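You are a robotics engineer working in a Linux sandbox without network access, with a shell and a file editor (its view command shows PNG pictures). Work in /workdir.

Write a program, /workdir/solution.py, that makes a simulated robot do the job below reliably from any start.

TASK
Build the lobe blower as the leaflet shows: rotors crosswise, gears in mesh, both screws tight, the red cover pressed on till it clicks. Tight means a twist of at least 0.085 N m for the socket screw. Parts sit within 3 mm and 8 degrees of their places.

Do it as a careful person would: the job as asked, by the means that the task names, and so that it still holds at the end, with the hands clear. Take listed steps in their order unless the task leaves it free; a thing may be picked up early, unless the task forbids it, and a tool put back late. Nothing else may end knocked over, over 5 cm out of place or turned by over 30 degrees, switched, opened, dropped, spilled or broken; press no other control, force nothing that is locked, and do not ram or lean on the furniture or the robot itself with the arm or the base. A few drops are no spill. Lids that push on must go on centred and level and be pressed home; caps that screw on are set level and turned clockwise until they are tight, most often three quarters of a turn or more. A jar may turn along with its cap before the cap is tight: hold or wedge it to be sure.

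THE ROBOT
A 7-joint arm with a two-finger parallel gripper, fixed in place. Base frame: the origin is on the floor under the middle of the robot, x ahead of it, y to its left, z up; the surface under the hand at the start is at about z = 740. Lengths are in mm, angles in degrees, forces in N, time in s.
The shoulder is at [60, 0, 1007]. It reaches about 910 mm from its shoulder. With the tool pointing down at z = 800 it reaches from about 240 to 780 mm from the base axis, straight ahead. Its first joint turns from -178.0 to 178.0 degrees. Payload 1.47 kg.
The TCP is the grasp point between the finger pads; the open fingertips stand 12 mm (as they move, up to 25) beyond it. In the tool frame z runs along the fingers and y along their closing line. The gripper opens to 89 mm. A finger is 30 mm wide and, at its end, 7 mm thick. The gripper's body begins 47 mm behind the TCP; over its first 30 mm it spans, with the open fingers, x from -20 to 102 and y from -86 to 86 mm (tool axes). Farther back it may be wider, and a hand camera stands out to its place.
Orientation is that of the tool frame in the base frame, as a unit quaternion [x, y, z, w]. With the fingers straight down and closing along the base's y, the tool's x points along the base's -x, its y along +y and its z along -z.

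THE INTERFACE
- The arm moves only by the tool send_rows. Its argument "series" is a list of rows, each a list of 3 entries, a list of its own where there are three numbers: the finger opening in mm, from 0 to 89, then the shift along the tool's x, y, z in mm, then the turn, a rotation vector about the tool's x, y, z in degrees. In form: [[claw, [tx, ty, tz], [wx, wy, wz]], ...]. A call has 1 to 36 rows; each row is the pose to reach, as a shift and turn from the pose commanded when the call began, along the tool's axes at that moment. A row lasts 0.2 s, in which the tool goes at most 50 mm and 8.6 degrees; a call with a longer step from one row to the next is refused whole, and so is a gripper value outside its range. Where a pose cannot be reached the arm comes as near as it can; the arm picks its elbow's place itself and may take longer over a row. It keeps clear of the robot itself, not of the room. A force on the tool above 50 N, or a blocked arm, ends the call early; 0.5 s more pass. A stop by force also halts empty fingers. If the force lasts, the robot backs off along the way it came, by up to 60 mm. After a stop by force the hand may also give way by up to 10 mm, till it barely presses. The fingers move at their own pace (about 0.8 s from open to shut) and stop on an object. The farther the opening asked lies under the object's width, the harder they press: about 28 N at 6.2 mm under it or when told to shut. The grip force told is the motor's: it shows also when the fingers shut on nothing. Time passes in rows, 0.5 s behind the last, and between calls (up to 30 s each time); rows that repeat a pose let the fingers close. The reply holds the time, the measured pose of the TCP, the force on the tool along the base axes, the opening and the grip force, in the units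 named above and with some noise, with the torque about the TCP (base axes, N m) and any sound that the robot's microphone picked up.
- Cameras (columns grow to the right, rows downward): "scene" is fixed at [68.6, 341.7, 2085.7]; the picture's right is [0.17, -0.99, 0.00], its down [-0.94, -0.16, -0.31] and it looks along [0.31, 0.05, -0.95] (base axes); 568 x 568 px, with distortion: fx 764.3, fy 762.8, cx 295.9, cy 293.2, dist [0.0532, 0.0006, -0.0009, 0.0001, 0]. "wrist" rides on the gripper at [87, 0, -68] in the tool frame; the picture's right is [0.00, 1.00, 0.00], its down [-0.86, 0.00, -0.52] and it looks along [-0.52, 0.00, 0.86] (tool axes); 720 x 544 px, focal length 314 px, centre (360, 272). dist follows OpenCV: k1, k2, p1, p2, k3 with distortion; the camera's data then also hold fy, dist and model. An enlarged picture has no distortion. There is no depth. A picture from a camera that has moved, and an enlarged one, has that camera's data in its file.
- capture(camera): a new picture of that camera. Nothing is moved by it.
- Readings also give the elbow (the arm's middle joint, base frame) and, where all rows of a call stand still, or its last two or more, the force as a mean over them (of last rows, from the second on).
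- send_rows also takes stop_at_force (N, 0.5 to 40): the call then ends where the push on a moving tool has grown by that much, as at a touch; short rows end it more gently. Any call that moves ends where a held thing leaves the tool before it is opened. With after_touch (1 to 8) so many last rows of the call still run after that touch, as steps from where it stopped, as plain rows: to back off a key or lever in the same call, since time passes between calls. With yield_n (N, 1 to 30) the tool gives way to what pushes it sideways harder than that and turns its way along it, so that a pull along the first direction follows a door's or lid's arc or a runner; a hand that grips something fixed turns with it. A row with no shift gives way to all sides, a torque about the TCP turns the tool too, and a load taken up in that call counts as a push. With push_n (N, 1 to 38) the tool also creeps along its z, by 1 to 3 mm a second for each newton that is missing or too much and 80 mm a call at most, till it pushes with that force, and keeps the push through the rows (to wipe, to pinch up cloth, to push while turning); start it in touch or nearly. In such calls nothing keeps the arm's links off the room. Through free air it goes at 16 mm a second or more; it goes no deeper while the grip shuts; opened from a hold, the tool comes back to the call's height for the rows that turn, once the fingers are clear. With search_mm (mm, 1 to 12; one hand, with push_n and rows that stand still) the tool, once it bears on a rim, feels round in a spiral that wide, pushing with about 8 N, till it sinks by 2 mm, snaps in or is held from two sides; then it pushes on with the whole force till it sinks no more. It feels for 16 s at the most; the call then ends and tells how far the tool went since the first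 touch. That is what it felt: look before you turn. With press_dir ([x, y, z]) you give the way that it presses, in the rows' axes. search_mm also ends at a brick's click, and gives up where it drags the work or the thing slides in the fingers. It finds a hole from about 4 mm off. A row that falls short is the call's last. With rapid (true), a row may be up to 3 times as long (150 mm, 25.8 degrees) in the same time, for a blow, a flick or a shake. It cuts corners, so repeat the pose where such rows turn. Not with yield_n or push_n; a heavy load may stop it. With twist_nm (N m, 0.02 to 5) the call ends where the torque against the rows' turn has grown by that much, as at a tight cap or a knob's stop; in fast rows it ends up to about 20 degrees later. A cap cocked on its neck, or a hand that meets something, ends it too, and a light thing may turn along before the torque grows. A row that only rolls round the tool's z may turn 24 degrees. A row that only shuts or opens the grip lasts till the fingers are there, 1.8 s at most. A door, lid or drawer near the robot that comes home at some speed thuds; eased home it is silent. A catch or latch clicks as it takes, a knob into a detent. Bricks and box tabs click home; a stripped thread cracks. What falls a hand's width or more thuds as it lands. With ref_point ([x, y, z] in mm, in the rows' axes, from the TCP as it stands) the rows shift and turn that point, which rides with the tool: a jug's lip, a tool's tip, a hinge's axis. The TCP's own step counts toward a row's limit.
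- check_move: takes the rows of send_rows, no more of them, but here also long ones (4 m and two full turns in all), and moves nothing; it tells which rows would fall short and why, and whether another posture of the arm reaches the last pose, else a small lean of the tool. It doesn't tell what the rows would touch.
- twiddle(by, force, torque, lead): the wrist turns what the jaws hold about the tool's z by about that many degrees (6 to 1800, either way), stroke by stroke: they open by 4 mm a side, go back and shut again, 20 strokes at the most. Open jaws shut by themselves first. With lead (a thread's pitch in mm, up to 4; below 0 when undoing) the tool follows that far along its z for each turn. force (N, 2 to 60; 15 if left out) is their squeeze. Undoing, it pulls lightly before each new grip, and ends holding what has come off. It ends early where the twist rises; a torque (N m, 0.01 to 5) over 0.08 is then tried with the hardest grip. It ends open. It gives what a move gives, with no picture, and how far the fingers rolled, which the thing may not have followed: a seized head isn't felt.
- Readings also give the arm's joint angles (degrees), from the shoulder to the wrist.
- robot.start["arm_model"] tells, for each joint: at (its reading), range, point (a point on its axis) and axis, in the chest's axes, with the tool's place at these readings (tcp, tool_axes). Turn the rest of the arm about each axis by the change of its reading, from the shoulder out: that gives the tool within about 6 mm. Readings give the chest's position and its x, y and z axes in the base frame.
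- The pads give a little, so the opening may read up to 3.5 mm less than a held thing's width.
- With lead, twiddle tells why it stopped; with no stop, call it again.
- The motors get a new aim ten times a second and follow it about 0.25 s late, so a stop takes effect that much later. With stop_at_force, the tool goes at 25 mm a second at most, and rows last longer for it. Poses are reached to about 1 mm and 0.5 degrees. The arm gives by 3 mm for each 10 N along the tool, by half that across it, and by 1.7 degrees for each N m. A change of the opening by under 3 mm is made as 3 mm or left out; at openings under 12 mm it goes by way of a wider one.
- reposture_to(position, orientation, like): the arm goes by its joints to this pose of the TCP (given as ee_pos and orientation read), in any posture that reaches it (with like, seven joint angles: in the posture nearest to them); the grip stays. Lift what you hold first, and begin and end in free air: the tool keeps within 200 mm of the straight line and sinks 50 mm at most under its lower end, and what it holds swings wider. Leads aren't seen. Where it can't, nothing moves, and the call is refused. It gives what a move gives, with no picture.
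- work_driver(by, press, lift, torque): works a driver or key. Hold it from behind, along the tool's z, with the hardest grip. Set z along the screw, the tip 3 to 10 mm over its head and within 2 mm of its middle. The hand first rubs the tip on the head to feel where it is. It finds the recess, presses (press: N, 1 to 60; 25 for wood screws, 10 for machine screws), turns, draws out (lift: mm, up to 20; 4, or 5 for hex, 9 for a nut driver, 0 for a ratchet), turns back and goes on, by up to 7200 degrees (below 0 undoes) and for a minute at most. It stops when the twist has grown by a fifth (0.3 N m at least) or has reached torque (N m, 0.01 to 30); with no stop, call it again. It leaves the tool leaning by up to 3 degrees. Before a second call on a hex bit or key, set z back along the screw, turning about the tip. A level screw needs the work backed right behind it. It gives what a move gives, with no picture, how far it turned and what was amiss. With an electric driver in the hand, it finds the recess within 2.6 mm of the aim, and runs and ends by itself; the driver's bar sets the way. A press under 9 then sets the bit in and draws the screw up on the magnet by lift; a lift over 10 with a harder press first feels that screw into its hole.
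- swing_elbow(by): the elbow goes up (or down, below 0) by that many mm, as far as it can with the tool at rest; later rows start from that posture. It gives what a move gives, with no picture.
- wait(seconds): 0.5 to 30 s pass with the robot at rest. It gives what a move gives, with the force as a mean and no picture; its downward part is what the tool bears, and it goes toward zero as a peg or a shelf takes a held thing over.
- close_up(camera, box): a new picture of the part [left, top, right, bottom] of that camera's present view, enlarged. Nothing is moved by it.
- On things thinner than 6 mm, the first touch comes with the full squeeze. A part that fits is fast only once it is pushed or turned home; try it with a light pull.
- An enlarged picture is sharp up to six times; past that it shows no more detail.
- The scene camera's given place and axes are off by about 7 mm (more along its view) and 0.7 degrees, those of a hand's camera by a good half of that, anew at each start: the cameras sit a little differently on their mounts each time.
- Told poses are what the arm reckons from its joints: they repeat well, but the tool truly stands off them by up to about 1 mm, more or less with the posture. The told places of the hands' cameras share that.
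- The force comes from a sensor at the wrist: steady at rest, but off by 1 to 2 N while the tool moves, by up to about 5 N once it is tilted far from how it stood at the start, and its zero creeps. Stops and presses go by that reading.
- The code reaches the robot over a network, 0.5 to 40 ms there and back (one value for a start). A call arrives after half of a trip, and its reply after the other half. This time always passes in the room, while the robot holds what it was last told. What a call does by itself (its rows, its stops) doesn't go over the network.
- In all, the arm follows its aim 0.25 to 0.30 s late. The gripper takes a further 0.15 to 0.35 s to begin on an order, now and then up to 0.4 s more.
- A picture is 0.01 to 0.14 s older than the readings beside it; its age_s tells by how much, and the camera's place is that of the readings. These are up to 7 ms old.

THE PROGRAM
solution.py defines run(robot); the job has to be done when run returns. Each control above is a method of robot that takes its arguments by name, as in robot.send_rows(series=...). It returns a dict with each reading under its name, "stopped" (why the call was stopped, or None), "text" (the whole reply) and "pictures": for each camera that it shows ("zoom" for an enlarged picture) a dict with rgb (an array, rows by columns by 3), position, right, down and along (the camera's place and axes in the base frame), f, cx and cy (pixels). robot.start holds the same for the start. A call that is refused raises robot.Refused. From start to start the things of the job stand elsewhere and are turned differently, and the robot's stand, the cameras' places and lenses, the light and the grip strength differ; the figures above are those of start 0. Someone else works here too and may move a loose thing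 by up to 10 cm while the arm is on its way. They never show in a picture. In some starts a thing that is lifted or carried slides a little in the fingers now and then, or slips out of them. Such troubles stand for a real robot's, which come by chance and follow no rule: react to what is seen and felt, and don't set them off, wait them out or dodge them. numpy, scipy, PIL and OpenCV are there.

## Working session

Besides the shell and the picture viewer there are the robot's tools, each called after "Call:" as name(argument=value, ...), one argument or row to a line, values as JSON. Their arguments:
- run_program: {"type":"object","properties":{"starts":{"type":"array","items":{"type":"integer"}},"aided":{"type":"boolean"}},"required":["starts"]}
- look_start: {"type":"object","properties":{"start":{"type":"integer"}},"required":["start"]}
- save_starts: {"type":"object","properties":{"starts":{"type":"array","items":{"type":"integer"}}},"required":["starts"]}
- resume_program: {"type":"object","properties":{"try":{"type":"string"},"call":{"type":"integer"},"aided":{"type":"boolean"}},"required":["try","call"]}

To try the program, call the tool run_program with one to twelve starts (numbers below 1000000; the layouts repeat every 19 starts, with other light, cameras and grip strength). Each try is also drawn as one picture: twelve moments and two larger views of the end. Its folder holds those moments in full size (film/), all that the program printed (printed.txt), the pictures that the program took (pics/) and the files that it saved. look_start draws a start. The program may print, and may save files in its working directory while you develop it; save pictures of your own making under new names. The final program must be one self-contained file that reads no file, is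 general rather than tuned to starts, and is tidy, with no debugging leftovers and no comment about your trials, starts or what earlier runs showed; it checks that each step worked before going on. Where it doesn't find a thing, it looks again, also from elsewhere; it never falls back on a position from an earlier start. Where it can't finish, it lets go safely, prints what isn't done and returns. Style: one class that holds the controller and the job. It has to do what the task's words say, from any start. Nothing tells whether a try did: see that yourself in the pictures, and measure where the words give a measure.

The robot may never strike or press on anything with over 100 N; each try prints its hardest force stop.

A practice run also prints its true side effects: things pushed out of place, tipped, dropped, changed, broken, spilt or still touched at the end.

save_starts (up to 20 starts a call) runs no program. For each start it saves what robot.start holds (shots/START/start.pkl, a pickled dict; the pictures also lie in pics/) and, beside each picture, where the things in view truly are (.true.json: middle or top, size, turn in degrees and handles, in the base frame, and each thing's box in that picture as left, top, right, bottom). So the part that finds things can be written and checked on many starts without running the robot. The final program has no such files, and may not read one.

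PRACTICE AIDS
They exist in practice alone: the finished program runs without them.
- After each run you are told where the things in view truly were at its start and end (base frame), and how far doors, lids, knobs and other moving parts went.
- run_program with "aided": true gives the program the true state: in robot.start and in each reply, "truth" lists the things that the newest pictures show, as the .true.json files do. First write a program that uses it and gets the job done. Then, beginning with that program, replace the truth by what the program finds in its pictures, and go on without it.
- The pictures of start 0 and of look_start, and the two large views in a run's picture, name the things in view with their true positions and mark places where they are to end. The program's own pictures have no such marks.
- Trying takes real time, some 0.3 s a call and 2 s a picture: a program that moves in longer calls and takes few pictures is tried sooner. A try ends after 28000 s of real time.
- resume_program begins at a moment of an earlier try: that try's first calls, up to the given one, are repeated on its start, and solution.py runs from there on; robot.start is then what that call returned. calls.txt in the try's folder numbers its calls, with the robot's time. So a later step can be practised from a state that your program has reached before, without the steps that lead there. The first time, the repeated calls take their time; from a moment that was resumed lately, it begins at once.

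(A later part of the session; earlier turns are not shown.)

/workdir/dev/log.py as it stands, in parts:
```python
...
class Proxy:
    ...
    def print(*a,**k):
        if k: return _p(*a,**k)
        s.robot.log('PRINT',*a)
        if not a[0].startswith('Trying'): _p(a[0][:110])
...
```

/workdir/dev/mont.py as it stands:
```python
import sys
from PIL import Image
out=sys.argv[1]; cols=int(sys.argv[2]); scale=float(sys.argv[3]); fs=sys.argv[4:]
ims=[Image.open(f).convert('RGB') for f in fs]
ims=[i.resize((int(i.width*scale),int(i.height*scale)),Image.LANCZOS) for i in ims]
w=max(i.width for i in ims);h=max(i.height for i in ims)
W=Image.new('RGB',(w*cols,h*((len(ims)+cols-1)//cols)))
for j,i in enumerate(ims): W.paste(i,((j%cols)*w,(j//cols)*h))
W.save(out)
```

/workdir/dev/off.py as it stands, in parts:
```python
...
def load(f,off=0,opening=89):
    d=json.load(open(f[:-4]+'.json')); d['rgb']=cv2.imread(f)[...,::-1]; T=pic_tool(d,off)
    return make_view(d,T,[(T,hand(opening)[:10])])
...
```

```bash
cd /workdir; cat src/f_look.py; cat dev/log.py; cat dev/lg.sh; nproc; free -g
```

```text
    # --------------------------------------------------------------------------- looking

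    def picture(self, points=None, thing=None):
        """A wrist picture, enlarged to take in these points if any are given."""
        if points is None:
            picture = self.robot.capture(camera="wrist")["pictures"]["wrist"]
        else:
            pixels = project(LENS, self.tool @ self.eye, points)
            low, high = np.clip(pixels.min(0), 0, LENS.size), np.clip(pixels.max(0), 0, LENS.size)
            half = LENS.size * np.clip(((high - low) / LENS.size).max(), 1 / 6, 1) / 2
            middle = np.clip((low + high) / 2, half, LENS.size - half)
            box = np.r_[middle - half, middle + half].round().astype(int).tolist()
            picture = self.robot.close_up(camera="wrist", box=box)["pictures"]["zoom"]
        axes = Rotation.from_matrix(np.c_[picture["right"], picture["down"], picture["along"]])
        told = frame(picture["position"], axes.as_rotvec(degrees=True)) @ inv(EYE)
        self.eye_offsets.append(self.tool[:3, 3] - told[:3, 3])
        tool = shifted(told, np.median(self.eye_offsets, axis=0))
        return make_view(picture, tool, self.blockers(tool, thing))

    def blockers(self, tool, thing=None):
        """The posed solids that can stand between the camera and a thing."""
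        found = [(tool, hand(round(min(self.reply["opening"] + 1, 89)))[:10])]
        if self.held and self.held is not thing:
            found.append((tool @ self.grip, MODELS[self.held.kind].solids))
        return found + [(other.pose, MODELS[other.kind].solids) for other in self.others(thing)]

    def close_up(self, thing, margin=8.0):
        box = moved(thing.pose, corners(MODELS[thing.kind].solids).reshape(-1, 3))
        return self.picture(np.vstack([box + margin * heading(angle) for angle in range(0, 360, 45)]), thing)

    def free(self, poses):
        """Those of the tool poses that are well clear of everything and that the arm can get to."""
        cloud = self.cloud()
        return (pose for pose in poses if self.room(pose, self.width if self.held else self.opening, cloud, self.load()) > 10
                and self.route(self.tool, pose, self.load()) is not None)

    def vantages(self, point, height=150, spins=range(-135, 136, 45)):
        """Free tool poses from which the camera sees a point, the nearest first."""
        azimuth, radius = polar(flat(*point))[:2]
        poses = [from_polar(azimuth, np.clip(radius, 300, 650) - inward, self.table + height, spin) @ flat(-25)
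                 for inward in (0, 70, 140) for spin in sorted(spins, key=lambda spin: abs(spin - polar(self.tool)[3]))]
        return self.free(poses)

    def scan(self, spin=90):
        """Pictures of the whole bench from high up, taken round the robot both ways till the bench ends."""
        views, first = [], np.clip(polar(self.tool)[0], -75, 75)
        for way in (-1, 1):
            for azimuth in np.arange(first + 25 * (way > 0), 101 * way, 25 * way):
                self.travel(from_polar(azimuth, 500, self.table + 340, spin))
                views.append(self.picture())
                ray = [[from_polar(azimuth + 10 * way, radius, self.table, 0)[:3, 3] for radius in range(250, 850, 20)]]
                if likeness(views[-1:], self.eye, "bench", np.array(ray)).mean() < 0.05:
                    break
        return views

    def sightings(self, views, kind, area=BENCH, rest=None, count=4):
        """What may be things of a kind in the pictures, other than those that are known, best first."""
        others = [thing for thing in self.others() if RACKS.get(thing.kind) != kind]
        if kind in RACKS and rest is None:
            racks = [thing for thing in others if thing.kind == RACKS[kind]]
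            others = [thing for thing in others if thing.kind == kind]
            if kind != "key":
                return [pin for rack in racks for pin in pins(views, self.eye, kind, rack)
                        if all(apart(pin.pose, other.pose)[0] > 15 for other in others)][:count]
        return [thing for thing in candidates(views, self.eye, kind, self.table, area, others, rest, count)
                if thing.merit > 0.04]

    def take_stock(self, kinds):
        """Notes where the things of these kinds stand; those that don't show count as lost."""
        for kind in kinds:
            self.things = [thing for thing in self.things if thing.kind != kind]
            found = self.sightings(self.overview, kind, count=STOCK[kind] + 3)
            for index in range(STOCK[kind]):
                pose = found[index].pose if index < len(found) else flat(*self.tool[:2, 3], self.table)
                self.things.append(SimpleNamespace(kind=kind, pose=pose, home=pose, lost=index >= len(found),
                                                   seat=None, failed=[]))

    def survey(self):
        """Finds all things on the bench."""
        self.straight(shifted(self.tool, max(self.table + 360 - self.tool[2, 3], 0) * UP))
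        self.repose(from_polar(np.clip(polar(self.tool)[0], -75, 75), 500, self.table + 340, 90))
        for spin in (90, -90):
            self.overview += self.scan(spin)
            if self.eye is EYE:
                self.take_stock(["leaflet", "base", "key"])
                self.base = self.the("base")
                self.calibrate()
            self.take_stock([kind for kind in STOCK if kind != "base"])
            if not any(thing.lost for thing in self.things):
                return
        for kind in ("dowel rack", "screw rack"):
            self.find(self.the(kind))

    def calibrate(self):
        """Finds how the camera truly sits on the hand from views of the base with the hand turned and leaned."""
        self.find(self.base, 190)
        middle, views = moved(self.base.pose, (0, 0, 25)), []
        azimuth = polar(self.base.pose)[0]
        for spin, lean, height, back in ((-150, 0, 130, 0), (-75, 0, 130, 0), (0, 0, 130, 0), (75, 0, 130, 0),
                                         (150, 0, 130, 0), (90, 0, 200, 90), (90, -25, 135, 40), (90, 20, 135, -40),
                                         (-90, 0, 120, 70), (-90, 20, 135, -40)):
            poses = [flat(*middle + (height + rise) * UP - inward * heading(azimuth) - back * heading(azimuth + spin),
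                          azimuth + spin) @ FINGERS_DOWN @ frame(turn=(0, lean, 0))
                     for inward, rise in product((0, 40, 80, 120), (0, 30))]
            for pose in islice(self.free(poses), 1):
                self.travel(pose)
                views.append(self.close_up(self.base, 14))
        eye, pose, error = fit_eye(views, self.eye, self.base.pose)
        if len(views) < 5 or error > 0.25:
            raise RuntimeError("the camera couldn't be calibrated")
        self.eye, self.table = eye, pose[2, 3]
        self.base.pose = flat(*pose[:3, 3], yaw_of(pose) + 90 * (1 - out_side(views, eye, pose)))

    def spot(self, thing, reach=8.0):
        """Measures a thing from where the hand is; tells whether it is there."""
        view, kind, shape = self.close_up(thing, reach + 5), thing.kind, MODELS[thing.kind]
        upright = tilt_of(thing.pose) < 20
        turn = np.clip(300 / shape.size, 1.5, 4) * (shape.period > 0 or not upright)
        pose, lean = thing.pose, 1.5 if kind in RACKS or not upright else 0.02
        for share in (1, 0.3):
            turns = np.arange(0, 180, 3) if kind == "gear" else np.unique(np.arange(-3, 4) * turn * share)
            pose = align([view], self.eye, kind, pose, reach * share, turns, reach * share / 7)[1]
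        spread = (2, 2, 0.2 if self.eye is not EYE else 4, lean, lean, turn + 0.01)
        pose, agree = fit([view], self.eye, kind, pose, spread, (1.5, 0.7), inv(pose) @ flat(*pose[:3, 3]))
        if agree < 0.55:
            return False
        if thing is self.base:
            self.move_base(pose)
        thing.pose, thing.lost = pose, False
        return True

    def move_base(self, pose):
        """Notes a new pose of the base and of all that is fitted to it."""
        shift = pose @ inv(self.base.pose)
        for thing in self.things:
            if thing is self.base or thing.seat is not None:
                thing.pose = shift @ thing.pose

    def inspect(self, thing, height=150, looks=2):
        """Goes to look at a thing, from more than one side if need be; tells whether it is there."""
        for spins in islice(((-90, -45, 0, 45, 90), (-135, 135), (0,)), looks):
            for pose in islice(self.vantages(thing.pose[:3, 3], height, spins), 1):
                self.travel(pose)
                if self.spot(thing, 12):
                    return True
        return False

    def find(self, thing, height=150):
        """Makes sure where a thing is: looks at its place, then round that place, then all over the bench."""
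        if not self.held:
            self.opening = 89.0
        if not thing.lost and self.inspect(thing, height):
            return
        thing.lost, place, views = True, thing.pose[:3, 3].copy(), []
        for spin in (-100, 0, 100):
            for pose in islice(self.vantages(place, 250, (spin, spin + 30, spin - 30)), 1):
                self.travel(pose)
                views.append(self.picture())
        if views and self.recognise(thing, views, [(centre - 200, centre + 200) for centre in place[:2]], height):
            return
        for spin in (90, -90):
            if self.recognise(thing, self.scan(spin), BENCH, height):
                return
        raise RuntimeError(f"the {thing.kind} is nowhere to be seen")

    def recognise(self, thing, views, area, height):
        """Takes a close look at what may be a lost thing in the pictures; tells whether it was found."""
        place = thing.pose
        for rest in [None] + LYING.get(thing.kind, []):
            for sighting in self.sightings(views, thing.kind, area, rest)[:2]:
                if thing is self.base:
                    self.move_base(sighting.pose @ flat(yaw=180 * (abs(wrap(yaw_of(sighting.pose) - yaw_of(place))) > 90)))
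                else:
                    thing.pose = sighting.pose
                if self.inspect(thing, height, 1):
                    return True
        return False

    def measure_grip(self):
        """Finds how the held part sits in the fingers now; tells whether it could be made out."""
        part, view = self.held, self.close_up(self.held, 14)
        pivot = inv(self.grip) @ flat(z=fingertip(self.width) - 6)
        pose, agree = fit([view], self.eye, part.kind, view.tool @ self.grip, (0.7, 0.3, 0.05, 0.3, 0.7, 1), (1.5, 0.7), pivot)
        if agree < 0.75:
            slips = np.array([view.tool[:3, :3] @ (x, 0, z) for x, z in product(np.arange(-8, 8.1), np.arange(-8, 16.1))])
            best = (-1.0,)
            for turn in range(-30, 31, 3):
                turned = view.tool @ self.grip @ pivot @ frame(turn=(0, turn, 0)) @ inv(pivot)
                scores = match(view, self.eye, part.kind, turned, slips, 0.8)[0] - 0.002 * norm(slips, axis=1)
                best = max(best, (scores.max(), shifted(turned, slips[scores.argmax()])), key=lambda found: found[0])
            slipped, better = fit([view], self.eye, part.kind, best[1], (2, 0.3, 2, 0.3, 3, 3), pivot=pivot)
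            if better > agree + 0.08:
                pose, agree = slipped, better
        if agree > 0.45:
            self.grip = inv(view.tool) @ pose
        return agree > 0.45


# ---- development only
import time, pickle, traceback, functools
np.set_printoptions(precision=2,suppress=True,linewidth=250)
NAMES={'blower base plate':'base','rotor casing':'casing','head plate':'head plate','sealed bearing':'bearing','dowel pin':'dowel','lobe rotor':'rotor','timing gear':'gear','socket screw':'screw','gear cover':'cover','hex key':'key'}
def xyz(T): return np.r_[T[:3,3],yaw_of(T),tilt_of(T)].round(2)
LOG=open('log.txt','w',buffering=1)
class Proxy:
    def __init__(s,r): s.r=r; s.start=r.start; s.Refused=r.Refused; s.n=0; s.t=r.start.get('t',0); s.truth=[]; s.depth=0; s.pics=0; s.seen={}
    def log(s,*a): print('%5d %6.1f'%(s.n,s.t),'  '*s.depth,*a,file=LOG)
    def __getattr__(s,name):
        def call(**k):
            try: r=getattr(s.r,name)(**k)
            except s.Refused as e: s.log('REFUSED',name,e); raise
            s.n+=1; s.t=r.get('t',s.t)
            if name in('capture','close_up'):
                s.pics+=1; s.truth=r.get('truth') or []
            h=re.findall(r'heard:[^\n]*',r.get('text',''))
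            if h: s.log('HEARD',h)
            if r.get('stopped'): s.log('STOP',name,r['stopped'][:110],'F',r.get('wrist_force'))
            return r
        return call
def traced(name,show=lambda s,a,r:'',enter=None):
    f=getattr(BlowerBuilder,name)
    def g(s,*a,**k):
        R=s.robot; c=time.process_time()
        if enter: R.log('>',name,enter(s,a)); R.depth+=1
        try: r=f(s,*a,**k)
        except Exception as e:
            if enter: R.depth-=1
            if not getattr(e,'told',0): R.log('RAISE',name,repr(e)); e.told=1
            raise
        if enter: R.depth-=1
        t=show(s,a,r); c=time.process_time()-c
        if t: R.log(name,t,'cpu %.0f'%c if c>3 else '')
        return r
    setattr(BlowerBuilder,name,g)
def truth_of(s,t,pose=None):
    pose=t.pose if pose is None else pose; c=moved(pose,(0,0,MODELS[t.kind].height/2)); L=[x for x in s.robot.truth if NAMES.get(x['name'])==t.kind]
    if not L: return ''
    x=min(L,key=lambda x:norm(x['centre']-c)); p=MODELS[t.kind].period
    return 'TRUE d=%s dyaw=%.1f tilt=%s/%.1f z=%s'%((x['centre']-c).round(1),wrap(x['yaw']-yaw_of(pose),p) if p else 0,x['tilt'],tilt_of(pose),np.array(x['foot_top_z'])-740)
_fit=fit; AG=[]
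def fit(*a,**k):
    r=_fit(*a,**k); AG.append(round(float(r[1]),2)); return r
def ag():
    r=AG[-3:]; AG.clear(); return r
def slip(s):
    g=getattr(s,'g0',s.grip); return '%s %s'%((s.grip[:3,3]-g[:3,3]).round(1),turn_of(s.grip@inv(g)).round(1))
_mg=BlowerBuilder.measure_grip
def mg(s): s.g0=s.grip.copy(); return _mg(s)
BlowerBuilder.measure_grip=mg
def dump(s,fn):
    pickle.dump(({k:v for k,v in s.__dict__.items() if k not in('robot','reply','overview')}),open(fn,'wb'))
traced('survey',lambda s,a,r:'\n'+'\n'.join('      %s %s %s'%(t.kind,xyz(t.pose),'LOST'*t.lost) for t in s.things),lambda s,a:'')
traced('calibrate',lambda s,a,r:'%s %s base %s'%(s.eye[:3,3]-EYE[:3,3],turn_of(s.eye@inv(EYE)),xyz(s.base.pose))+truth_of(s,s.base))
traced('spot',lambda s,a,r:'%s %s pic %d %s %s %s'%(a[0].kind,r,s.robot.pics,ag(),xyz(a[0].pose),truth_of(s,a[0])))
traced('measure_grip',lambda s,a,r:'%s pic %d %s %s op %s %s'%(r,s.robot.pics,ag(),slip(s),s.reply['opening'],truth_of(s,s.held,s.tool@s.grip)))
traced('standing',lambda s,a,r:'%s %s pic %d %s %s'%(a[0].kind,round(r,1),s.robot.pics,ag(),truth_of(s,a[0],s.base.pose@a[1])))
traced('choose_grasp',lambda s,a,r:'%s %s lean %s fits %s r %.0f'%(a[0].kind,r,tilt_of(GRASPS[a[0].kind][r[0]].grip@FINGERS_DOWN).round(),GRASPS[a[0].kind][r[0]].fits,polar(a[0].pose)[1]))
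traced('press',lambda s,a,r:'z %.1f short %.1f F %s/%.0f op %s'%(moved(s.tool,s.working_point())[2]-s.table,r,(s.wrench-a[2])[:3].round(1),a[1],s.reply['opening']))
traced('turn_key',lambda s,a,r:'%s z %.1f F %s M %.0f'%(a[0],s.held.pose[2,3]-s.table,s.wrench[:3],s.wrench[5]))
traced('roll',lambda s,a,r:'yaw %.0f stopped %s op %s'%(yaw_of(s.tool),r,s.reply['opening']) if s.opening==0 else '')
for n in('find','park','run_down','press_home','tighten','install','put_back','back_off','draw_near','withdraw'):
    traced(n,enter=lambda s,a:getattr(a[0],'kind','') if a else '')
for n in('travel','grasp','fetch','lower','hover','read'): traced(n)
import copy
CTX=open('ctx.pkl','wb')
def keep(name):
    f=getattr(BlowerBuilder,name)
    def g(s,*a,**k):
        st=copy.deepcopy(({k:v for k,v in s.__dict__.items() if k not in('robot','reply','overview')},a,k)); op=s.reply['opening']; n=s.robot.pics; r=None
        try: r=f(s,*a,**k); return r
        finally: pickle.dump(dict(name=name,state=st,opening=op,pic=n+1,last=s.robot.pics,truth=s.robot.truth,result=r,call=s.robot.n,grip=s.grip),CTX); CTX.flush()
    setattr(BlowerBuilder,name,g)
for n in('spot','measure_grip','standing','find'): keep(n)
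def run(robot):
    s=BlowerBuilder(Proxy(robot))
    global print
    import builtins; _p=builtins.print
    def print(*a,**k):
        if k: return _p(*a,**k)
        s.robot.log('PRINT',*a)
        if not a[0].startswith('Trying'): _p(a[0][:110])
    try: s.build()
    except Exception: traceback.print_exc(file=LOG); print('CRASH',traceback.format_exc()[-400:])
    s.robot.log('END cpu',round(time.process_time()),'pics',s.robot.pics); dump(s,'end.pkl')
#!/bin/bash
# usage: lg.sh run from to
awk -v a=$2 -v b=$3 '$1>=a && $1<=b' /workdir/runs/$1/log.txt | sed -e 's/stopped in row/row/; s/: the force on the tool changed by as much.*F \[/ guard F [/; s/  */ /g' | cut -c1-${4:-170}
2
               total        used        free      shared  buff/cache   available
Mem:               3           0           3           0           0           3
Swap:              0           0           0
```

```bash
cd /workdir; for s in 4 14 2 12 8 3 13 7 0 1; do echo "== $s: $(wc -l < runs/022_start$s/log.txt) lines; $(tail -1 runs/022_start$s/log.txt)"; grep PRINT runs/022_start$s/log.txt | cut -c1-110 | sed 's/  */ /g; s/PRINT Trying again, as//' | head -14; done
```

```text
== 4: 311 lines;  1160 1593.1  END cpu 96 pics 123
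 343 470.6  the rotor doesn't go in.
 351 477.6  the rotor can't reach its place as it is held.
 1156 1588.5 PRINT The blower is built.
== 14: 380 lines;  1526 1967.3  END cpu 90 pics 128
 180 268.3  the dowel slipped out of the fingers.
 851 1190.0  the key doesn't go in.
 957 1303.9  the key doesn't go in.
 1053 1408.3  the key doesn't go in.
 1522 1962.9 PRINT The blower is built.
== 2: 231 lines;   966 1389.9  END cpu 97 pics 138
 359 478.8  the rotor doesn't go in.
 365 483.9  the rotor can't reach its place as it is held.
 757 1087.0  the key slipped out of the fingers.
 805 1152.2  the key slipped out of the fingers.
 849 1212.0  the key is nowhere to be seen.
 907 1308.5  the key is nowhere to be seen.
 962 1381.7 PRINT Giving up, as the key is nowhere to be seen. Not done: tighten a screw, tighten a screw, p
== 12: 3242 lines;  4987 6846.1  END cpu 101 pics 117
 2608 3609.6  the key doesn't take the screw.
 4585 6296.5  the key doesn't take the screw.
 4870 6682.8  the key slipped out of the fingers.
 4926 6761.1  the key is nowhere to be seen.
 4983 6841.6 PRINT Giving up, as the key is nowhere to be seen. Not done: tighten a screw, tighten a screw, p
== 8: 3412 lines;  5354 7124.8  END cpu 134 pics 103
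 415 584.7  the rotor doesn't go in.
 422 590.9  the rotor can't reach its place as it is held.
 2831 3833.8  the key doesn't take the screw.
 3541 4758.1  the key doesn't take the screw.
 5058 6745.2  the key doesn't take the screw.
 5313 7070.9  the key slipped out of the fingers.
 5350 7120.2 PRINT Giving up, as there is no way to take the key. Not done: tighten a screw, tighten a screw,
== 3: 7670 lines; 10668 14570.7  END cpu 100 pics 94
 2741 3803.7  the key doesn't take the screw.
 4744 6530.6  the key doesn't take the screw.
 6708 9202.9  the key doesn't take the screw.
 8687 11886.1  the key doesn't take the screw.
10662 14565.8 PRINT Giving up, as the key doesn't take the screw. Not done: tighten a screw, tighten a screw,
10665 14568.5  there is no place to put the key.
10668 14570.7 PRINT The hand stays where it is, as there is no place to put the key.
== 13: 544 lines;  1384 1922.4  END cpu 98 pics 122
 437 587.7  the rotor doesn't go in.
 440 592.1  the arm was stopped on its way.
 480 633.7  the rotor doesn't go in.
 486 638.9  the rotor can't reach its place as it is held.
 1272 1785.7  the key doesn't come down.
 1291 1809.8  the key doesn't come down.
 1309 1832.4  the key doesn't come down.
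 1327 1854.4  the key doesn't come down.
 1346 1877.3 PRINT Giving up, as the key doesn't come down. Not done: put the key back, fit a bearing, fit a 
 1366 1900.7  the key doesn't come down.
 1384 1922.4 PRINT The hand stays where it is, as the key doesn't come down.
== 7: 451 lines;  1541 2176.5  END cpu 210 pics 279
 230 330.2  the dowel slipped out of the fingers.
 414 567.5  the head plate slipped out of the fingers.
 1033 1435.8  the gear slipped out of the fingers.
 1171 1641.4  the gear couldn't be taken.
 1310 1844.0  the gear couldn't be taken.
 1413 1996.9  the gear couldn't be taken.
 1537 2171.4 PRINT Giving up, as the gear couldn't be taken. Not done: fit a gear, fit a cover.
== 0: 194 lines;   619  820.7  END cpu 57 pics 66
 455 628.7  the rotor doesn't go in.
 492 670.3  the rotor doesn't go in.
 529 712.3  the rotor doesn't go in.
 567 754.9  the rotor doesn't go in.
 601 794.4 PRINT Giving up, as the rotor doesn't go home. Not done: fit a rotor, fit a head plate, fit a sc
== 1: 110 lines;   497  698.9  END cpu 68 pics 110
 269 391.2  the casing slipped out of the fingers.
 323 465.5  the casing is nowhere to be seen.
 380 541.1  the casing is nowhere to be seen.
 440 621.2  the casing is nowhere to be seen.
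 493 694.5 PRINT Giving up, as the casing is nowhere to be seen. Not done: fit a casing, fit a rotor, fit a
```

```bash
cd /workdir; grep -n "tighten" runs/022_start3/log.txt | head -3; dev/lg.sh 022_start3 690 860 150 | head -120
```

```text
180:  728 1063.6  > tighten key
1689: 2741 3803.7  RAISE tighten RuntimeError("the key doesn't take the screw")
1692: 2743 3806.6  > tighten key
 692 997.9 roll yaw -114 stopped False op 10.0 
 698 1010.0 roll yaw -114 stopped False op 8.5 
 704 1022.6 roll yaw -114 stopped False op 10.0 
 710 1035.7 roll yaw -114 stopped False op 8.5 
 716 1047.9 STOP send_rows row 14: the torque grew by the amount asked; the commanded pose is now the measured one F [0.4, -1.4, 0.2]
 716 1047.9 roll yaw -114 stopped True op 10.0 
 722 1057.5 STOP send_rows row 2: the torque grew by the amount asked; the commanded pose is now the measured one F [-0.7, -0.5, -0.2]
 722 1057.5 roll yaw 147 stopped True op 8.8 
 728 1063.6 standing screw -1.1 pic 80 [1.0, 1.0] TRUE d=[-0.5 -0.3 -0.6] dyaw=0.0 tilt=0/0.0 z=[17. 78.] 
 728 1063.6 > tighten key
 728 1063.6 choose_grasp key (4, 30) lean 21.0 fits True r 757 
 731 1070.4 spot key True pic 81 [0.72] [812.41 76.19 744.99 44.91 0.38] 
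 740 1081.1 measure_grip True pic 82 [0.66, 0.87] [ 7.8 -0.7 4.5] [0. 4.7 0.3] op 14.0 
 743 1085.7 spot base True pic 83 [0.96] [503.61 224.31 740.01 133.79 0.02] TRUE d=[ 0.4 -0.3 -0.5] dyaw=0.2 tilt=0/0.0 z=[ 0. 25.] 
 744 1085.7 measure_grip True pic 84 [0.79] [-0.8 0.3 -0.5] [-0.1 -0.8 -0.1] op 14.0 
 761 1105.4 press z 76.1 short 4.1 F [-1.2 -0.1 6.2]/4 op 14.0 
 762 1106.8 turn_key -7 z 76.0 F [ 0. -1.3 6.5] M 50 
 763 1108.2 turn_key -7 z 76.0 F [ 1.2 -1.4 4.6] M 50 
 764 1109.5 turn_key -7 z 76.0 F [ 1.8 -1.7 4.3] M 60 
 765 1110.9 turn_key -7 z 76.2 F [ 1.8 -1.6 4.8] M 50 
 766 1112.3 turn_key -7 z 76.2 F [ 2.4 -1.8 3.9] M 80 
 767 1113.7 turn_key -7 z 76.2 F [ 1.8 -1.8 4.4] M 60 
 768 1115.0 turn_key -7 z 76.1 F [ 2.3 -2. 3.9] M 60 
 769 1116.4 turn_key -7 z 76.1 F [ 2.1 -2.2 4.6] M 50 
 770 1117.8 turn_key -7 z 76.1 F [ 1.6 -2.3 4.9] M 50 
 771 1119.2 turn_key -7 z 76.1 F [ 2. -1.7 4.2] M 30 
 772 1120.6 turn_key 4 z 75.9 F [ 2. -1.4 4.2] M 30 
 785 1136.5 press z 76.0 short 4.0 F [-0.3 0.7 6. ]/4 op 14.0 
 786 1137.9 turn_key -7 z 76.3 F [ 1.3 -0.8 4.6] M 60 
 787 1139.3 turn_key -7 z 76.3 F [ 2.2 -0.7 4. ] M 70 
 788 1140.7 turn_key -7 z 76.3 F [ 2.5 -1.2 4.4] M 70 
 789 1142.0 turn_key -7 z 76.3 F [ 1.9 -1.4 4.5] M 60 
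 790 1143.4 turn_key -7 z 76.3 F [ 1.7 -1.6 4.1] M 60 
 791 1144.8 turn_key -7 z 76.3 F [ 1.8 -1.5 4.5] M 50 
 792 1146.2 turn_key -7 z 76.3 F [ 1.2 -1.8 4.8] M 50 
 793 1147.5 turn_key -7 z 76.3 F [ 1.9 -1.3 4.5] M 40 
 794 1148.9 turn_key -7 z 76.2 F [ 1.2 -2.1 4.8] M 50 
 795 1150.3 turn_key -7 z 76.2 F [ 1.1 -2.3 4.8] M 30 
 796 1151.7 turn_key 4 z 76.2 F [ 1.6 -1.5 4.6] M 40 
 809 1167.6 press z 76.2 short 4.2 F [0. 0.3 5.8]/4 op 14.0 
 810 1169.0 turn_key -7 z 72.8 F [ 0.7 -1.3 -0.5] M 50 
 811 1170.4 turn_key -3 z 72.5 F [ 0.7 -0.9 -0.4] M 40 
 812 1171.8 turn_key -3 z 72.9 F [ 0.9 -0.6 -0.4] M 40 
 813 1173.1 turn_key -3 z 72.6 F [ 0.7 -0.5 -0.8] M 40 
 814 1174.5 turn_key -3 z 72.3 F [ 1. -0.5 -0.3] M 40 
 815 1175.9 turn_key -3 z 72.6 F [ 1.1 -0.9 -0.4] M 60 
 816 1177.3 turn_key -3 z 73.0 F [ 1. -0.7 -0.6] M 60 
 817 1178.7 turn_key -3 z 72.7 F [ 0.4 -1. -0.2] M 40 
 818 1180.0 turn_key -3 z 72.4 F [ 0.4 -0.7 -0.3] M 30 
 819 1181.4 turn_key -3 z 73.2 F [ 0.7 -0.8 -0.5] M 40 
 820 1182.8 turn_key -3 z 72.4 F [ 0.5 -0.6 -0.5] M 40 
 821 1184.2 turn_key -3 z 72.8 F [ 0.8 -0.9 -0.6] M 40 
 822 1185.6 turn_key -3 z 72.4 F [ 1. -0.8 -0.8] M 40 
 823 1186.9 turn_key -3 z 73.2 F [ 0.3 -2.4 -0.1] M 60 
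 824 1188.3 turn_key -3 z 72.8 F [ 0.4 -2.2 -0.8] M 50 
 825 1189.7 turn_key -3 z 72.5 F [ 0.4 -0.8 -0.5] M 40 
 826 1191.1 turn_key -3 z 72.8 F [ 0.8 -1.1 -0.5] M 50 
 827 1192.5 turn_key -3 z 72.6 F [ 1. -0.7 -0.8] M 40 
 828 1193.8 turn_key -3 z 72.3 F [ 0.5 -1.1 -0.4] M 40 
 829 1195.2 turn_key -3 z 72.5 F [ 1.1 -0.7 0. ] M 30 
 830 1196.6 turn_key -3 z 73.1 F [ 1.1 -0.8 -0.5] M 40 
 831 1198.0 turn_key -3 z 72.8 F [ 0.8 -0.7 -0.1] M 40 
 832 1199.4 turn_key -3 z 72.4 F [ 0.9 -0.6 -0.4] M 30 
 833 1200.8 turn_key -3 z 72.2 F [ 0.3 -1. 0. ] M 40 
 834 1202.1 turn_key -3 z 72.7 F [ 0.7 -0.5 -0.2] M 20 
 835 1203.5 turn_key -3 z 72.1 F [ 0.7 -0.7 -0.3] M 20 
 836 1204.9 turn_key -3 z 72.7 F [ 0.9 -0.8 -0.7] M 20 
 837 1206.3 turn_key -3 z 72.4 F [ 0.6 -0.8 -0.1] M 30 
 838 1207.7 turn_key -3 z 72.2 F [ 0.7 -0.7 -0.4] M 20 
 839 1209.0 turn_key -3 z 72.6 F [ 1. -0.5 -0.2] M 0 
 840 1210.4 turn_key -3 z 72.2 F [ 0.9 -0.8 -0.4] M 10 
 841 1211.8 turn_key -3 z 72.6 F [ 0.8 -0.5 -0.6] M 0 
 842 1213.2 turn_key -3 z 72.2 F [ 1. -0.4 -0.6] M 0 
 843 1214.5 turn_key -3 z 72.2 F [ 0.8 -1.2 -0.3] M 20 
 844 1215.9 turn_key 4 z 72.4 F [ 0.9 -0.8 -0.1] M 10 
 858 1233.8 press z 71.9 short -0.1 F [-0.4 -0.2 0.7]/4 op 14.0 
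 859 1235.2 turn_key -3 z 71.7 F [ 0.8 -0.8 -0.2] M 40 
 860 1236.6 turn_key -3 z 72.1 F [ 0.9 -0.4 -0.2] M 40 
```

```bash
cd /workdir; awk '/> tighten/{f=1} f' runs/022_start4/log.txt | sed -e 's/  */ /g' | cut -c1-150 | head -90
```

```text
 757 1090.8 > tighten key
 757 1090.8 choose_grasp key (7, 30) lean 0.0 fits True r 567 
 760 1097.3 spot key True pic 88 [0.8] [ 531.85 -319.94 744.71 -0.07 1.08] 
 760 1097.3 choose_grasp key (7, 30) lean 0.0 fits True r 570 
 762 1098.7 spot key True pic 89 [0.74] [ 532.73 -319.52 744.68 -0.1 1.42] 
 769 1107.1 measure_grip True pic 90 [0.66, 0.46] [-2.4 -0.3 -0. ] [ 0.4 -1.8 0.1] op 14.0 
 771 1110.6 spot base True pic 91 [0.99] [468.43 -6.23 739.85 96.34 0.05] TRUE d=[ 0.6 0.2 -0.3] dyaw=-0.3 tilt=0/0.1 z=[ 0. 25.] 
 772 1110.6 measure_grip True pic 92 [0.89] [-0.1 0. 0. ] [ 0.1 0.5 -0.3] op 14.0 
 791 1131.2 press z 76.1 short 4.1 F [-0.6 0.3 4.4]/4 op 14.0 
 792 1132.5 turn_key -7 z 76.1 F [-0.3 1.3 4.3] M -10 
 793 1133.8 turn_key -7 z 74.9 F [ 0. 0.2 -0.3] M 0 
 794 1135.2 turn_key -7 z 74.4 F [0. 0.2 0.6] M 50 
 795 1136.5 turn_key -3 z 74.4 F [-0.1 0.6 1. ] M 80 
 796 1137.8 turn_key -3 z 74.4 F [0.1 0.3 0.4] M 100 
 797 1139.2 turn_key -3 z 74.2 F [ 0. -0.1 0.9] M 120 
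 798 1140.5 turn_key -3 z 74.2 F [0.1 0.1 0.2] M 160 
 799 1141.8 turn_key 4 z 74.5 F [ 0.1 0. -0.1] M 0 
 802 1145.8 > tighten key
 804 1148.3 spot base True pic 93 [1.0] [468.22 -6.01 739.62 96.3 0.06] TRUE d=[ 0.8 0. -0.1] dyaw=-0.3 tilt=0/0.1 z=[ 0. 25.] 
 805 1148.3 measure_grip True pic 94 [0.84] [-0. 0.1 0. ] [-0. -0. -0.2] op 14.0 
 820 1166.2 press z 76.0 short 4.0 F [-0.5 -0.1 5.7]/4 op 14.0 
 821 1167.6 turn_key -7 z 76.0 F [ 0.1 -0.1 5.9] M -10 
 822 1168.9 turn_key -7 z 76.2 F [-0.6 -0.8 6.2] M -10 
 823 1170.2 turn_key -7 z 76.1 F [-0.6 -1.5 5.8] M -10 
 824 1171.6 turn_key -7 z 76.0 F [-0.3 -1.3 5.4] M -10 
 825 1172.9 turn_key -7 z 73.6 F [ 0.2 -0.3 3.6] M 0 
 826 1174.2 turn_key -3 z 73.6 F [ 1.1 -1.3 3.2] M 0 
 827 1175.5 turn_key -3 z 73.6 F [ 0.9 -1.3 3.2] M 110 
 828 1176.9 turn_key -3 z 73.7 F [ 0.2 -0.5 3.8] M 130 
 829 1178.4 turn_key -3 z 73.7 F [ 0.9 -1.4 3.6] M 170 
 830 1179.8 turn_key 4 z 73.7 F [ 1.1 -0.8 3.4] M 0 
 833 1183.8 > put_back key
 833 1183.8 > park 
 834 1183.8 measure_grip True pic 95 [0.83] [0.5 0.7 0. ] [-0.5 0.3 0.4] op 14.0 
 843 1199.2 press z 31.6 short 3.1 F [ 0.6 -1.1 7.1]/6 op 14.0 
 849 1205.6 press z 31.5 short 3.0 F [-0.1 -1.3 7.1]/6 op 14.0 
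 854 1211.0 press z 27.9 short -0.6 F [-1.1 -1.5 0.4]/6 op 14.0 
 859 1217.6 press z 4.4 short 1.0 F [-1.1 1. 6.4]/4 op 14.0 
 864 1223.5 > install bearing
 864 1223.5 choose_grasp bearing (10, 38) lean 0.0 fits True r 663 
 867 1230.8 spot bearing True pic 96 [0.97] [647.77 308.95 739.75 -0. 0. ] TRUE d=[ 0.2 -1. -0.3] dyaw=0.0 tilt=0/0.0 z=[ 0. 15.] 
 875 1243.3 measure_grip True pic 97 [0.9] [0.2 0.3 0. ] [ 0.1 -0.2 -0. ] op 21.6 TRUE d=[-0.9 -0.1 0.6] dyaw=0.0 tilt=0/0.2 z=[105. 120.] 
 877 1247.0 spot base True pic 98 [1.0] [468.48 -6.3 739.59 96.35 0.06] TRUE d=[ 0.5 0.3 -0.1] dyaw=-0.4 tilt=0/0.1 z=[ 0. 25.] 
 878 1247.0 measure_grip True pic 99 [0.89] [0. 0. 0.] [0. 0.1 0. ] op 21.6 TRUE d=[ 0.2 0.9 -0. ] dyaw=0.0 tilt=0/0.3 z=[120. 135.] 
 886 1256.2 press z 100.0 short -0.5 F [-0.2 -0.2 -0.3]/6 op 21.6 
 891 1262.3 press z 82.3 short -0.2 F [-0.3 -0.1 0.1]/6 op 21.6 
 896 1268.0 press z 77.4 short 2.0 F [-3.8 -0.1 12.2]/12 op 21.6 
 901 1273.8 > press_home bearing
 925 1300.3 press z 87.5 short 0.0 F [-0.1 0.7 26.9]/44 op 13.2 
 928 1303.7 press z 87.0 short 2.5 F [-1.5 0. 33.2]/33 op 13.5 
 932 1308.4 > install bearing
 932 1308.4 choose_grasp bearing (10, 38) lean 0.0 fits True r 446 
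 935 1314.0 spot bearing True pic 100 [0.93] [321.17 362.85 739.7 0. 0. ] TRUE d=[-0.2 0.2 -0.2] dyaw=0.0 tilt=0/0.0 z=[ 0. 15.] 
 943 1326.5 measure_grip True pic 101 [0.94] [-0.1 0.3 0. ] [-0. -0.4 0. ] op 21.9 TRUE d=[-0.5 -0.3 0.9] dyaw=0.0 tilt=0/0.7 z=[105. 120.] 
 945 1330.6 spot base True pic 102 [1.0] [468.52 -6.24 739.74 96.32 0.06] TRUE d=[ 0.5 0.3 -0.2] dyaw=-0.3 tilt=0/0.1 z=[ 0. 25.] 
 946 1330.6 measure_grip True pic 103 [0.9] [0. 0. 0.] [-0. 0. 0.] op 21.9 TRUE d=[0.1 1. 0.1] dyaw=0.0 tilt=0/0.3 z=[121. 136.] 
 954 1339.3 press z 100.0 short -0.5 F [-0.4 -0.2 0. ]/6 op 21.9 
 959 1345.4 press z 82.1 short -0.4 F [ 0. 0. -0.3]/6 op 21.9 
 964 1351.0 press z 79.1 short 3.6 F [-3. 0. 14.7]/12 op 21.9 
 969 1356.9 > press_home bearing
 994 1384.3 press z 87.1 short -0.4 F [-0.3 0. 27.1]/44 op 13.2 
 996 1386.6 press z 87.0 short 2.5 F [-3.3 -0.4 33.4]/33 op 13.2 
 1000 1391.3 > install gear
 1000 1391.3 choose_grasp gear (247, 36) lean 0.0 fits True r 461 
 1002 1393.5 spot gear True pic 104 [0.99] [ 500.49 -139.63 739.89 75.93 0. ] TRUE d=[ 0.5 0.6 -0.4] dyaw=0.1 tilt=0/0.0 z=[ 0. 17.] 
 1002 1393.5 choose_grasp gear (217, 36) lean 0.0 fits True r 462 
 1004 1395.8 spot gear True pic 105 [0.96] [ 500.69 -139.72 740.01 76.05 0.01] TRUE d=[ 0.3 0.7 -0.5] dyaw=-0.0 tilt=0/0.0 z=[ 0. 17.] 
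 1015 1412.1 measure_grip True pic 106 [0.74, 0.42] [0. 0.3 0. ] [-0.1 0.1 0.3] op 20.0 TRUE d=[-0.5 0.5 0.3] dyaw=0.1 tilt=0/0.3 z=[105. 122.] 
 1017 1415.5 spot base True pic 107 [1.0] [468.54 -6.28 739.59 96.32 0.05] TRUE d=[ 0.5 0.3 -0.1] dyaw=-0.3 tilt=0/0.1 z=[ 0. 25.] 
 1018 1415.5 measure_grip True pic 108 [0.69, 0.4] [ 0.1 -0. 0. ] [-0.1 -0.1 -0.3] op 20.0 TRUE d=[0.1 1.1 0.1] dyaw=-0.5 tilt=1/0.5 z=[120. 137.] 
 1025 1423.6 press z 100.8 short 0.3 F [ 0.2 -0.8 0.1]/6 op 20.0 
 1030 1429.2 press z 90.6 short -1.9 F [-0.7 0.1 -0.2]/6 op 20.0 
 1034 1433.8 press z 87.4 short 2.0 F [-2.5 -0.8 7.9]/7 op 20.0 
 1040 1439.2 standing gear 0.4 pic 109 [0.86, 0.81] TRUE d=[-0.4 0.2 -0.1] dyaw=-0.3 tilt=0/0.1 z=[ 87. 104.] 
 1040 1439.2 > install gear
 1040 1439.2 choose_grasp gear (277, 36) lean 0.0 fits True r 234 
 1043 1444.4 spot gear True pic 110 [0.95] [289.56 -46.62 739.77 -91.91 0. ] TRUE d=[ 0.4 -0.4 -0.3] dyaw=-0.1 tilt=0/0.0 z=[ 0. 17.] 
 1043 1444.4 choose_grasp gear (97, 36) lean 0.0 fits True r 234 
 1045 1447.2 spot gear True pic 111 [0.99] [289.6 -46.83 739.84 -91.86 0. ] TRUE d=[ 0.4 -0.2 -0.3] dyaw=-0.1 tilt=0/0.0 z=[ 0. 17.] 
 1051 1458.6 measure_grip True pic 112 [0.81] [0.5 0.3 0. ] [-0. 0.9 -0.2] op 20.0 TRUE d=[-0.2 0.5 0.8] dyaw=-0.4 tilt=0/1.1 z=[105. 122.] 
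 1054 1462.5 spot base True pic 113 [1.0] [468.55 -6.65 739.79 96.32 0.05] TRUE d=[ 0.4 0.7 -0.3] dyaw=-0.3 tilt=0/0.1 z=[ 0. 25.] 
 1055 1462.5 measure_grip True pic 114 [0.78] [ 0.1 -0. 0. ] [0.1 0.3 0.2] op 20.0 TRUE d=[-0.3 -0.1 0.1] dyaw=-0.2 tilt=1/0.3 z=[119. 137.] 
 1067 1474.6 press z 100.4 short -0.1 F [0.4 0.4 0.2]/6 op 20.0 
 1072 1480.2 press z 91.2 short -1.3 F [-0.7 0.1 0.4]/6 op 20.0 
 1077 1485.9 press z 86.9 short 1.3 F [-0.6 1.4 7.5]/7 op 20.0 
 1083 1491.4 standing gear 0.9 pic 115 [0.89, 0.88] TRUE d=[ 0.2 0.8 -0.3] dyaw=-0.3 tilt=0/0.1 z=[ 87. 104.] 
 1083 1491.4 > install cover
 1083 1491.4 choose_grasp cover (40, 89) lean 21.0 fits False r 506 
 1086 1496.2 spot cover True pic 116 [1.0] [ 452.13 -319.94 739.77 91.8 0. ] TRUE d=[ 0.9 -0.1 0.2] dyaw=0.2 tilt=0/0.0 z=[ 0. 38.] 
 1093 1508.4 measure_grip True pic 117 [0.97] [-0.2 0.2 0.2] [-0. -0.7 -0.4] op 78.3 TRUE d=[ 0.5 -0.4 0.4] dyaw=-0.1 tilt=0/0.7 z=[105. 143.] 
```

```bash
cd /workdir; cat dev/off.py; cat dev/pv.py; ls runs/022_start3 runs/022_start3/film; python3 - <<'E'
import pickle
f=open('/workdir/runs/022_start3/ctx.pkl','rb'); L=[]
try:
    while 1: L.append(pickle.load(f))
except EOFError: pass
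for c in L:
    if 81<=c['pic']<=86:
        print(c['name'],c['pic'],[(t['name']) for t in c['truth']])
for t in L[-1]['truth']: print(t)
E
```

```text
"""offline helpers"""
import sys,glob,json,time,pickle,os
for _f in ('a_geom','b_models','c_vision','d_search'):
    if os.path.exists(f'/workdir/src/{_f}.py'): exec(compile(open(f'/workdir/src/{_f}.py').read(),_f,'exec'))
np.set_printoptions(precision=2,suppress=True,linewidth=200)
NAMES={'blower base plate':'base','rotor casing':'casing','head plate':'head plate','sealed bearing':'bearing','dowel pin':'dowel','lobe rotor':'rotor','timing gear':'gear','socket screw':'screw','gear cover':'cover'}
def truth_things(L):
    return [(NAMES[t['name']],flat(t['centre'][0],t['centre'][1],t['foot_top_z'][0],t['yaw'])) for t in L if t['name'] in NAMES]
def pic_tool(d,off=0):
    C=np.eye(4); u,_,vt=np.linalg.svd(np.array([d['right'],d['down'],d['along']]).T); C[:3,:3]=u@vt; C[:3,3]=np.array(d['position'])-off
    return C@inv(EYE)
def load(f,off=0,opening=89):
    d=json.load(open(f[:-4]+'.json')); d['rgb']=cv2.imread(f)[...,::-1]; T=pic_tool(d,off)
    return make_view(d,T,[(T,hand(opening)[:10])])
def rgb_of(v): return np.clip(np.exp(v.log)-20,0,255).astype(np.uint8)
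def draw(v,eye,kind,pose,im=None,crop=0,reach=.7):
    im=rgb_of(v).copy() if im is None else im; t=trace(v,eye,kind,pose,reach)
    if t:
        uv=project(v,inv(pose)@v.tool@eye,t.points); ok=(abs(misses(t,eye,pose))<.4)&(t.weights>.4)
        for p,o in zip(uv,ok): cv2.circle(im,tuple(np.round(p*16).astype(int)),24,(0,255,0) if o else (255,0,255),-1,cv2.LINE_AA,4)
    if crop:
        uv=project(v,inv(pose)@v.tool@eye,corners(MODELS[kind].solids).reshape(-1,3)); c=(uv.min(0)+uv.max(0))/2; h=min(np.ptp(uv,axis=0).max()*.55+4,400)
        k=crop/(2*h); im=cv2.warpAffine(im,np.array([[k,0,crop/2-k*c[0]],[0,k,crop/2-k*c[1]]]),(crop,crop),flags=cv2.INTER_AREA)
    return im
def sheet(ims,cols,fn='/workdir/pics/m.png'):
    h=max(i.shape[0] for i in ims);w=max(i.shape[1] for i in ims); W=np.zeros((h*((len(ims)+cols-1)//cols),w*cols,3),np.uint8)
    for j,i in enumerate(ims): W[j//cols*h:j//cols*h+i.shape[0],j%cols*w:j%cols*w+i.shape[1]]=i
    cv2.imwrite(fn,W[...,::-1])
def label(im,t): return cv2.putText(im,t,(3,13),0,.45,(255,255,0),1,cv2.LINE_AA)
def xyz(T): return np.r_[T[:3,3],yaw_of(T),tilt_of(T)]
def layout(i):
    T={}
    for f in glob.glob(f'/workdir/shots/{i}/pics/*.true.json'):
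        d=json.load(open(f)); d=d if isinstance(d,list) else d['things']
        for t in d: T[(t['name'],tuple(t['centre']))]=t
    return truth_things(T.values())
import sys,glob,subprocess
# pv.py cols scale run:pic,pic ...
fs=[]
for a in sys.argv[3:]:
    r,ks=a.split(':'); L=[f for f in sorted(glob.glob(f'/workdir/runs/{r}/pics/*.png'),key=lambda f:int(f.split('/')[-1].split('_')[0])) if not f.split('/')[-1].startswith('000')]
    fs+=[L[int(k)-1] for k in ks.split(',')]
subprocess.run(['python3','/workdir/dev/mont.py','/workdir/pics/m.png',sys.argv[1],sys.argv[2]]+fs)
runs/022_start3:
calls.txt
ctx.pkl
end.pkl
film
film.png
log.txt
pics
printed.txt
solution.py

runs/022_start3/film:
00_0s.png
01_220s.png
02_786s.png
03_1470s.png
04_2735s.png
05_3728s.png
06_5077s.png
07_6909s.png
08_9406s.png
09_10976s.png
10_12804s.png
11_14571s.png
spot 81 ['blower base plate', 'rotor casing', 'head plate', 'sealed bearing', 'sealed bearing', 'dowel pin', 'lobe rotor', 'timing gear', 'sealed bearing', 'sealed bearing', 'dowel pin', 'lobe rotor', 'timing gear', 'socket screw', 'socket screw', 'gear cover']
measure_grip 82 ['blower base plate', 'rotor casing', 'head plate', 'sealed bearing', 'sealed bearing', 'dowel pin', 'lobe rotor', 'timing gear', 'sealed bearing', 'sealed bearing', 'dowel pin', 'lobe rotor', 'timing gear', 'socket screw', 'socket screw', 'gear cover']
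spot 83 ['blower base plate', 'rotor casing', 'head plate', 'sealed bearing', 'sealed bearing', 'dowel pin', 'lobe rotor', 'timing gear', 'sealed bearing', 'sealed bearing', 'dowel pin', 'lobe rotor', 'timing gear', 'socket screw', 'socket screw', 'gear cover']
measure_grip 84 ['blower base plate', 'rotor casing', 'head plate', 'sealed bearing', 'sealed bearing', 'dowel pin', 'lobe rotor', 'timing gear', 'sealed bearing', 'sealed bearing', 'dowel pin', 'lobe rotor', 'timing gear', 'socket screw', 'socket screw', 'gear cover']
spot 85 ['blower base plate', 'rotor casing', 'head plate', 'sealed bearing', 'sealed bearing', 'dowel pin', 'lobe rotor', 'timing gear', 'sealed bearing', 'sealed bearing', 'dowel pin', 'lobe rotor', 'timing gear', 'socket screw', 'socket screw', 'gear cover']
measure_grip 86 ['blower base plate', 'rotor casing', 'head plate', 'sealed bearing', 'sealed bearing', 'dowel pin', 'lobe rotor', 'timing gear', 'sealed bearing', 'sealed bearing', 'dowel pin', 'lobe rotor', 'timing gear', 'socket screw', 'socket screw', 'gear cover']
{'name': 'blower base plate', 'centre': [504.0, 224.0, 752.0], 'size': [160.0, 142.0, 25.0], 'yaw': -46.0, 'tilt': 0, 'foot_top_z': [740.0, 765.0]}
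{'name': 'rotor casing', 'centre': [503.0, 224.0, 783.0], 'size': [130.0, 58.0, 37.0], 'yaw': -46.0, 'tilt': 0, 'foot_top_z': [765.0, 802.0]}
{'name': 'head plate', 'centre': [503.0, 223.0, 811.0], 'size': [130.0, 58.0, 18.0], 'yaw': -46.0, 'tilt': 0, 'foot_top_z': [802.0, 820.0]}
{'name': 'sealed bearing', 'centre': [249.0, 625.0, 747.0], 'size': [22.0, 22.0, 15.0], 'yaw': 146.0, 'tilt': 0, 'foot_top_z': [740.0, 755.0]}
{'name': 'sealed bearing', 'centre': [172.0, 510.0, 747.0], 'size': [22.0, 22.0, 15.0], 'yaw': -94.0, 'tilt': 0, 'foot_top_z': [740.0, 755.0]}
{'name': 'dowel pin', 'centre': [478.0, 273.0, 786.0], 'size': [8.0, 8.0, 72.0], 'yaw': -61.0, 'tilt': 1, 'foot_top_z': [750.0, 822.0]}
{'name': 'lobe rotor', 'centre': [515.0, 213.0, 798.0], 'size': [47.0, 23.0, 91.0], 'yaw': 134.0, 'tilt': 0, 'foot_top_z': [753.0, 844.0]}
{'name': 'timing gear', 'centre': [551.0, 50.0, 748.0], 'size': [35.0, 35.0, 17.0], 'yaw': 83.0, 'tilt': 0, 'foot_top_z': [740.0, 757.0]}
{'name': 'sealed bearing', 'centre': [492.0, 236.0, 757.0], 'size': [22.0, 22.0, 15.0], 'yaw': -70.0, 'tilt': 0, 'foot_top_z': [750.0, 765.0]}
{'name': 'sealed bearing', 'centre': [515.0, 213.0, 757.0], 'size': [22.0, 22.0, 15.0], 'yaw': 139.0, 'tilt': 0, 'foot_top_z': [750.0, 765.0]}
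{'name': 'dowel pin', 'centre': [529.0, 175.0, 786.0], 'size': [8.0, 8.0, 72.0], 'yaw': -121.0, 'tilt': 1, 'foot_top_z': [750.0, 822.0]}
{'name': 'lobe rotor', 'centre': [492.0, 236.0, 798.0], 'size': [47.0, 23.0, 91.0], 'yaw': 43.0, 'tilt': 0, 'foot_top_z': [753.0, 844.0]}
{'name': 'timing gear', 'centre': [673.0, -42.0, 748.0], 'size': [35.0, 35.0, 17.0], 'yaw': -163.0, 'tilt': 0, 'foot_top_z': [740.0, 757.0]}
{'name': 'socket screw', 'centre': [551.0, 196.0, 787.0], 'size': [10.0, 10.0, 61.0], 'yaw': 66.0, 'tilt': 0, 'foot_top_z': [757.0, 818.0]}
{'name': 'socket screw', 'centre': [456.0, 252.0, 787.0], 'size': [10.0, 10.0, 61.0], 'yaw': -63.0, 'tilt': 0, 'foot_top_z': [757.0, 818.0]}
{'name': 'gear cover', 'centre': [566.0, 394.0, 759.0], 'size': [78.0, 46.0, 38.0], 'yaw': -94.0, 'tilt': 0, 'foot_top_z': [740.0, 778.0]}
```

```bash
cd /workdir; python3 dev/pv.py 3 0.6 022_start3:81,82,84,85,86,88
```

```text
(no output)
```

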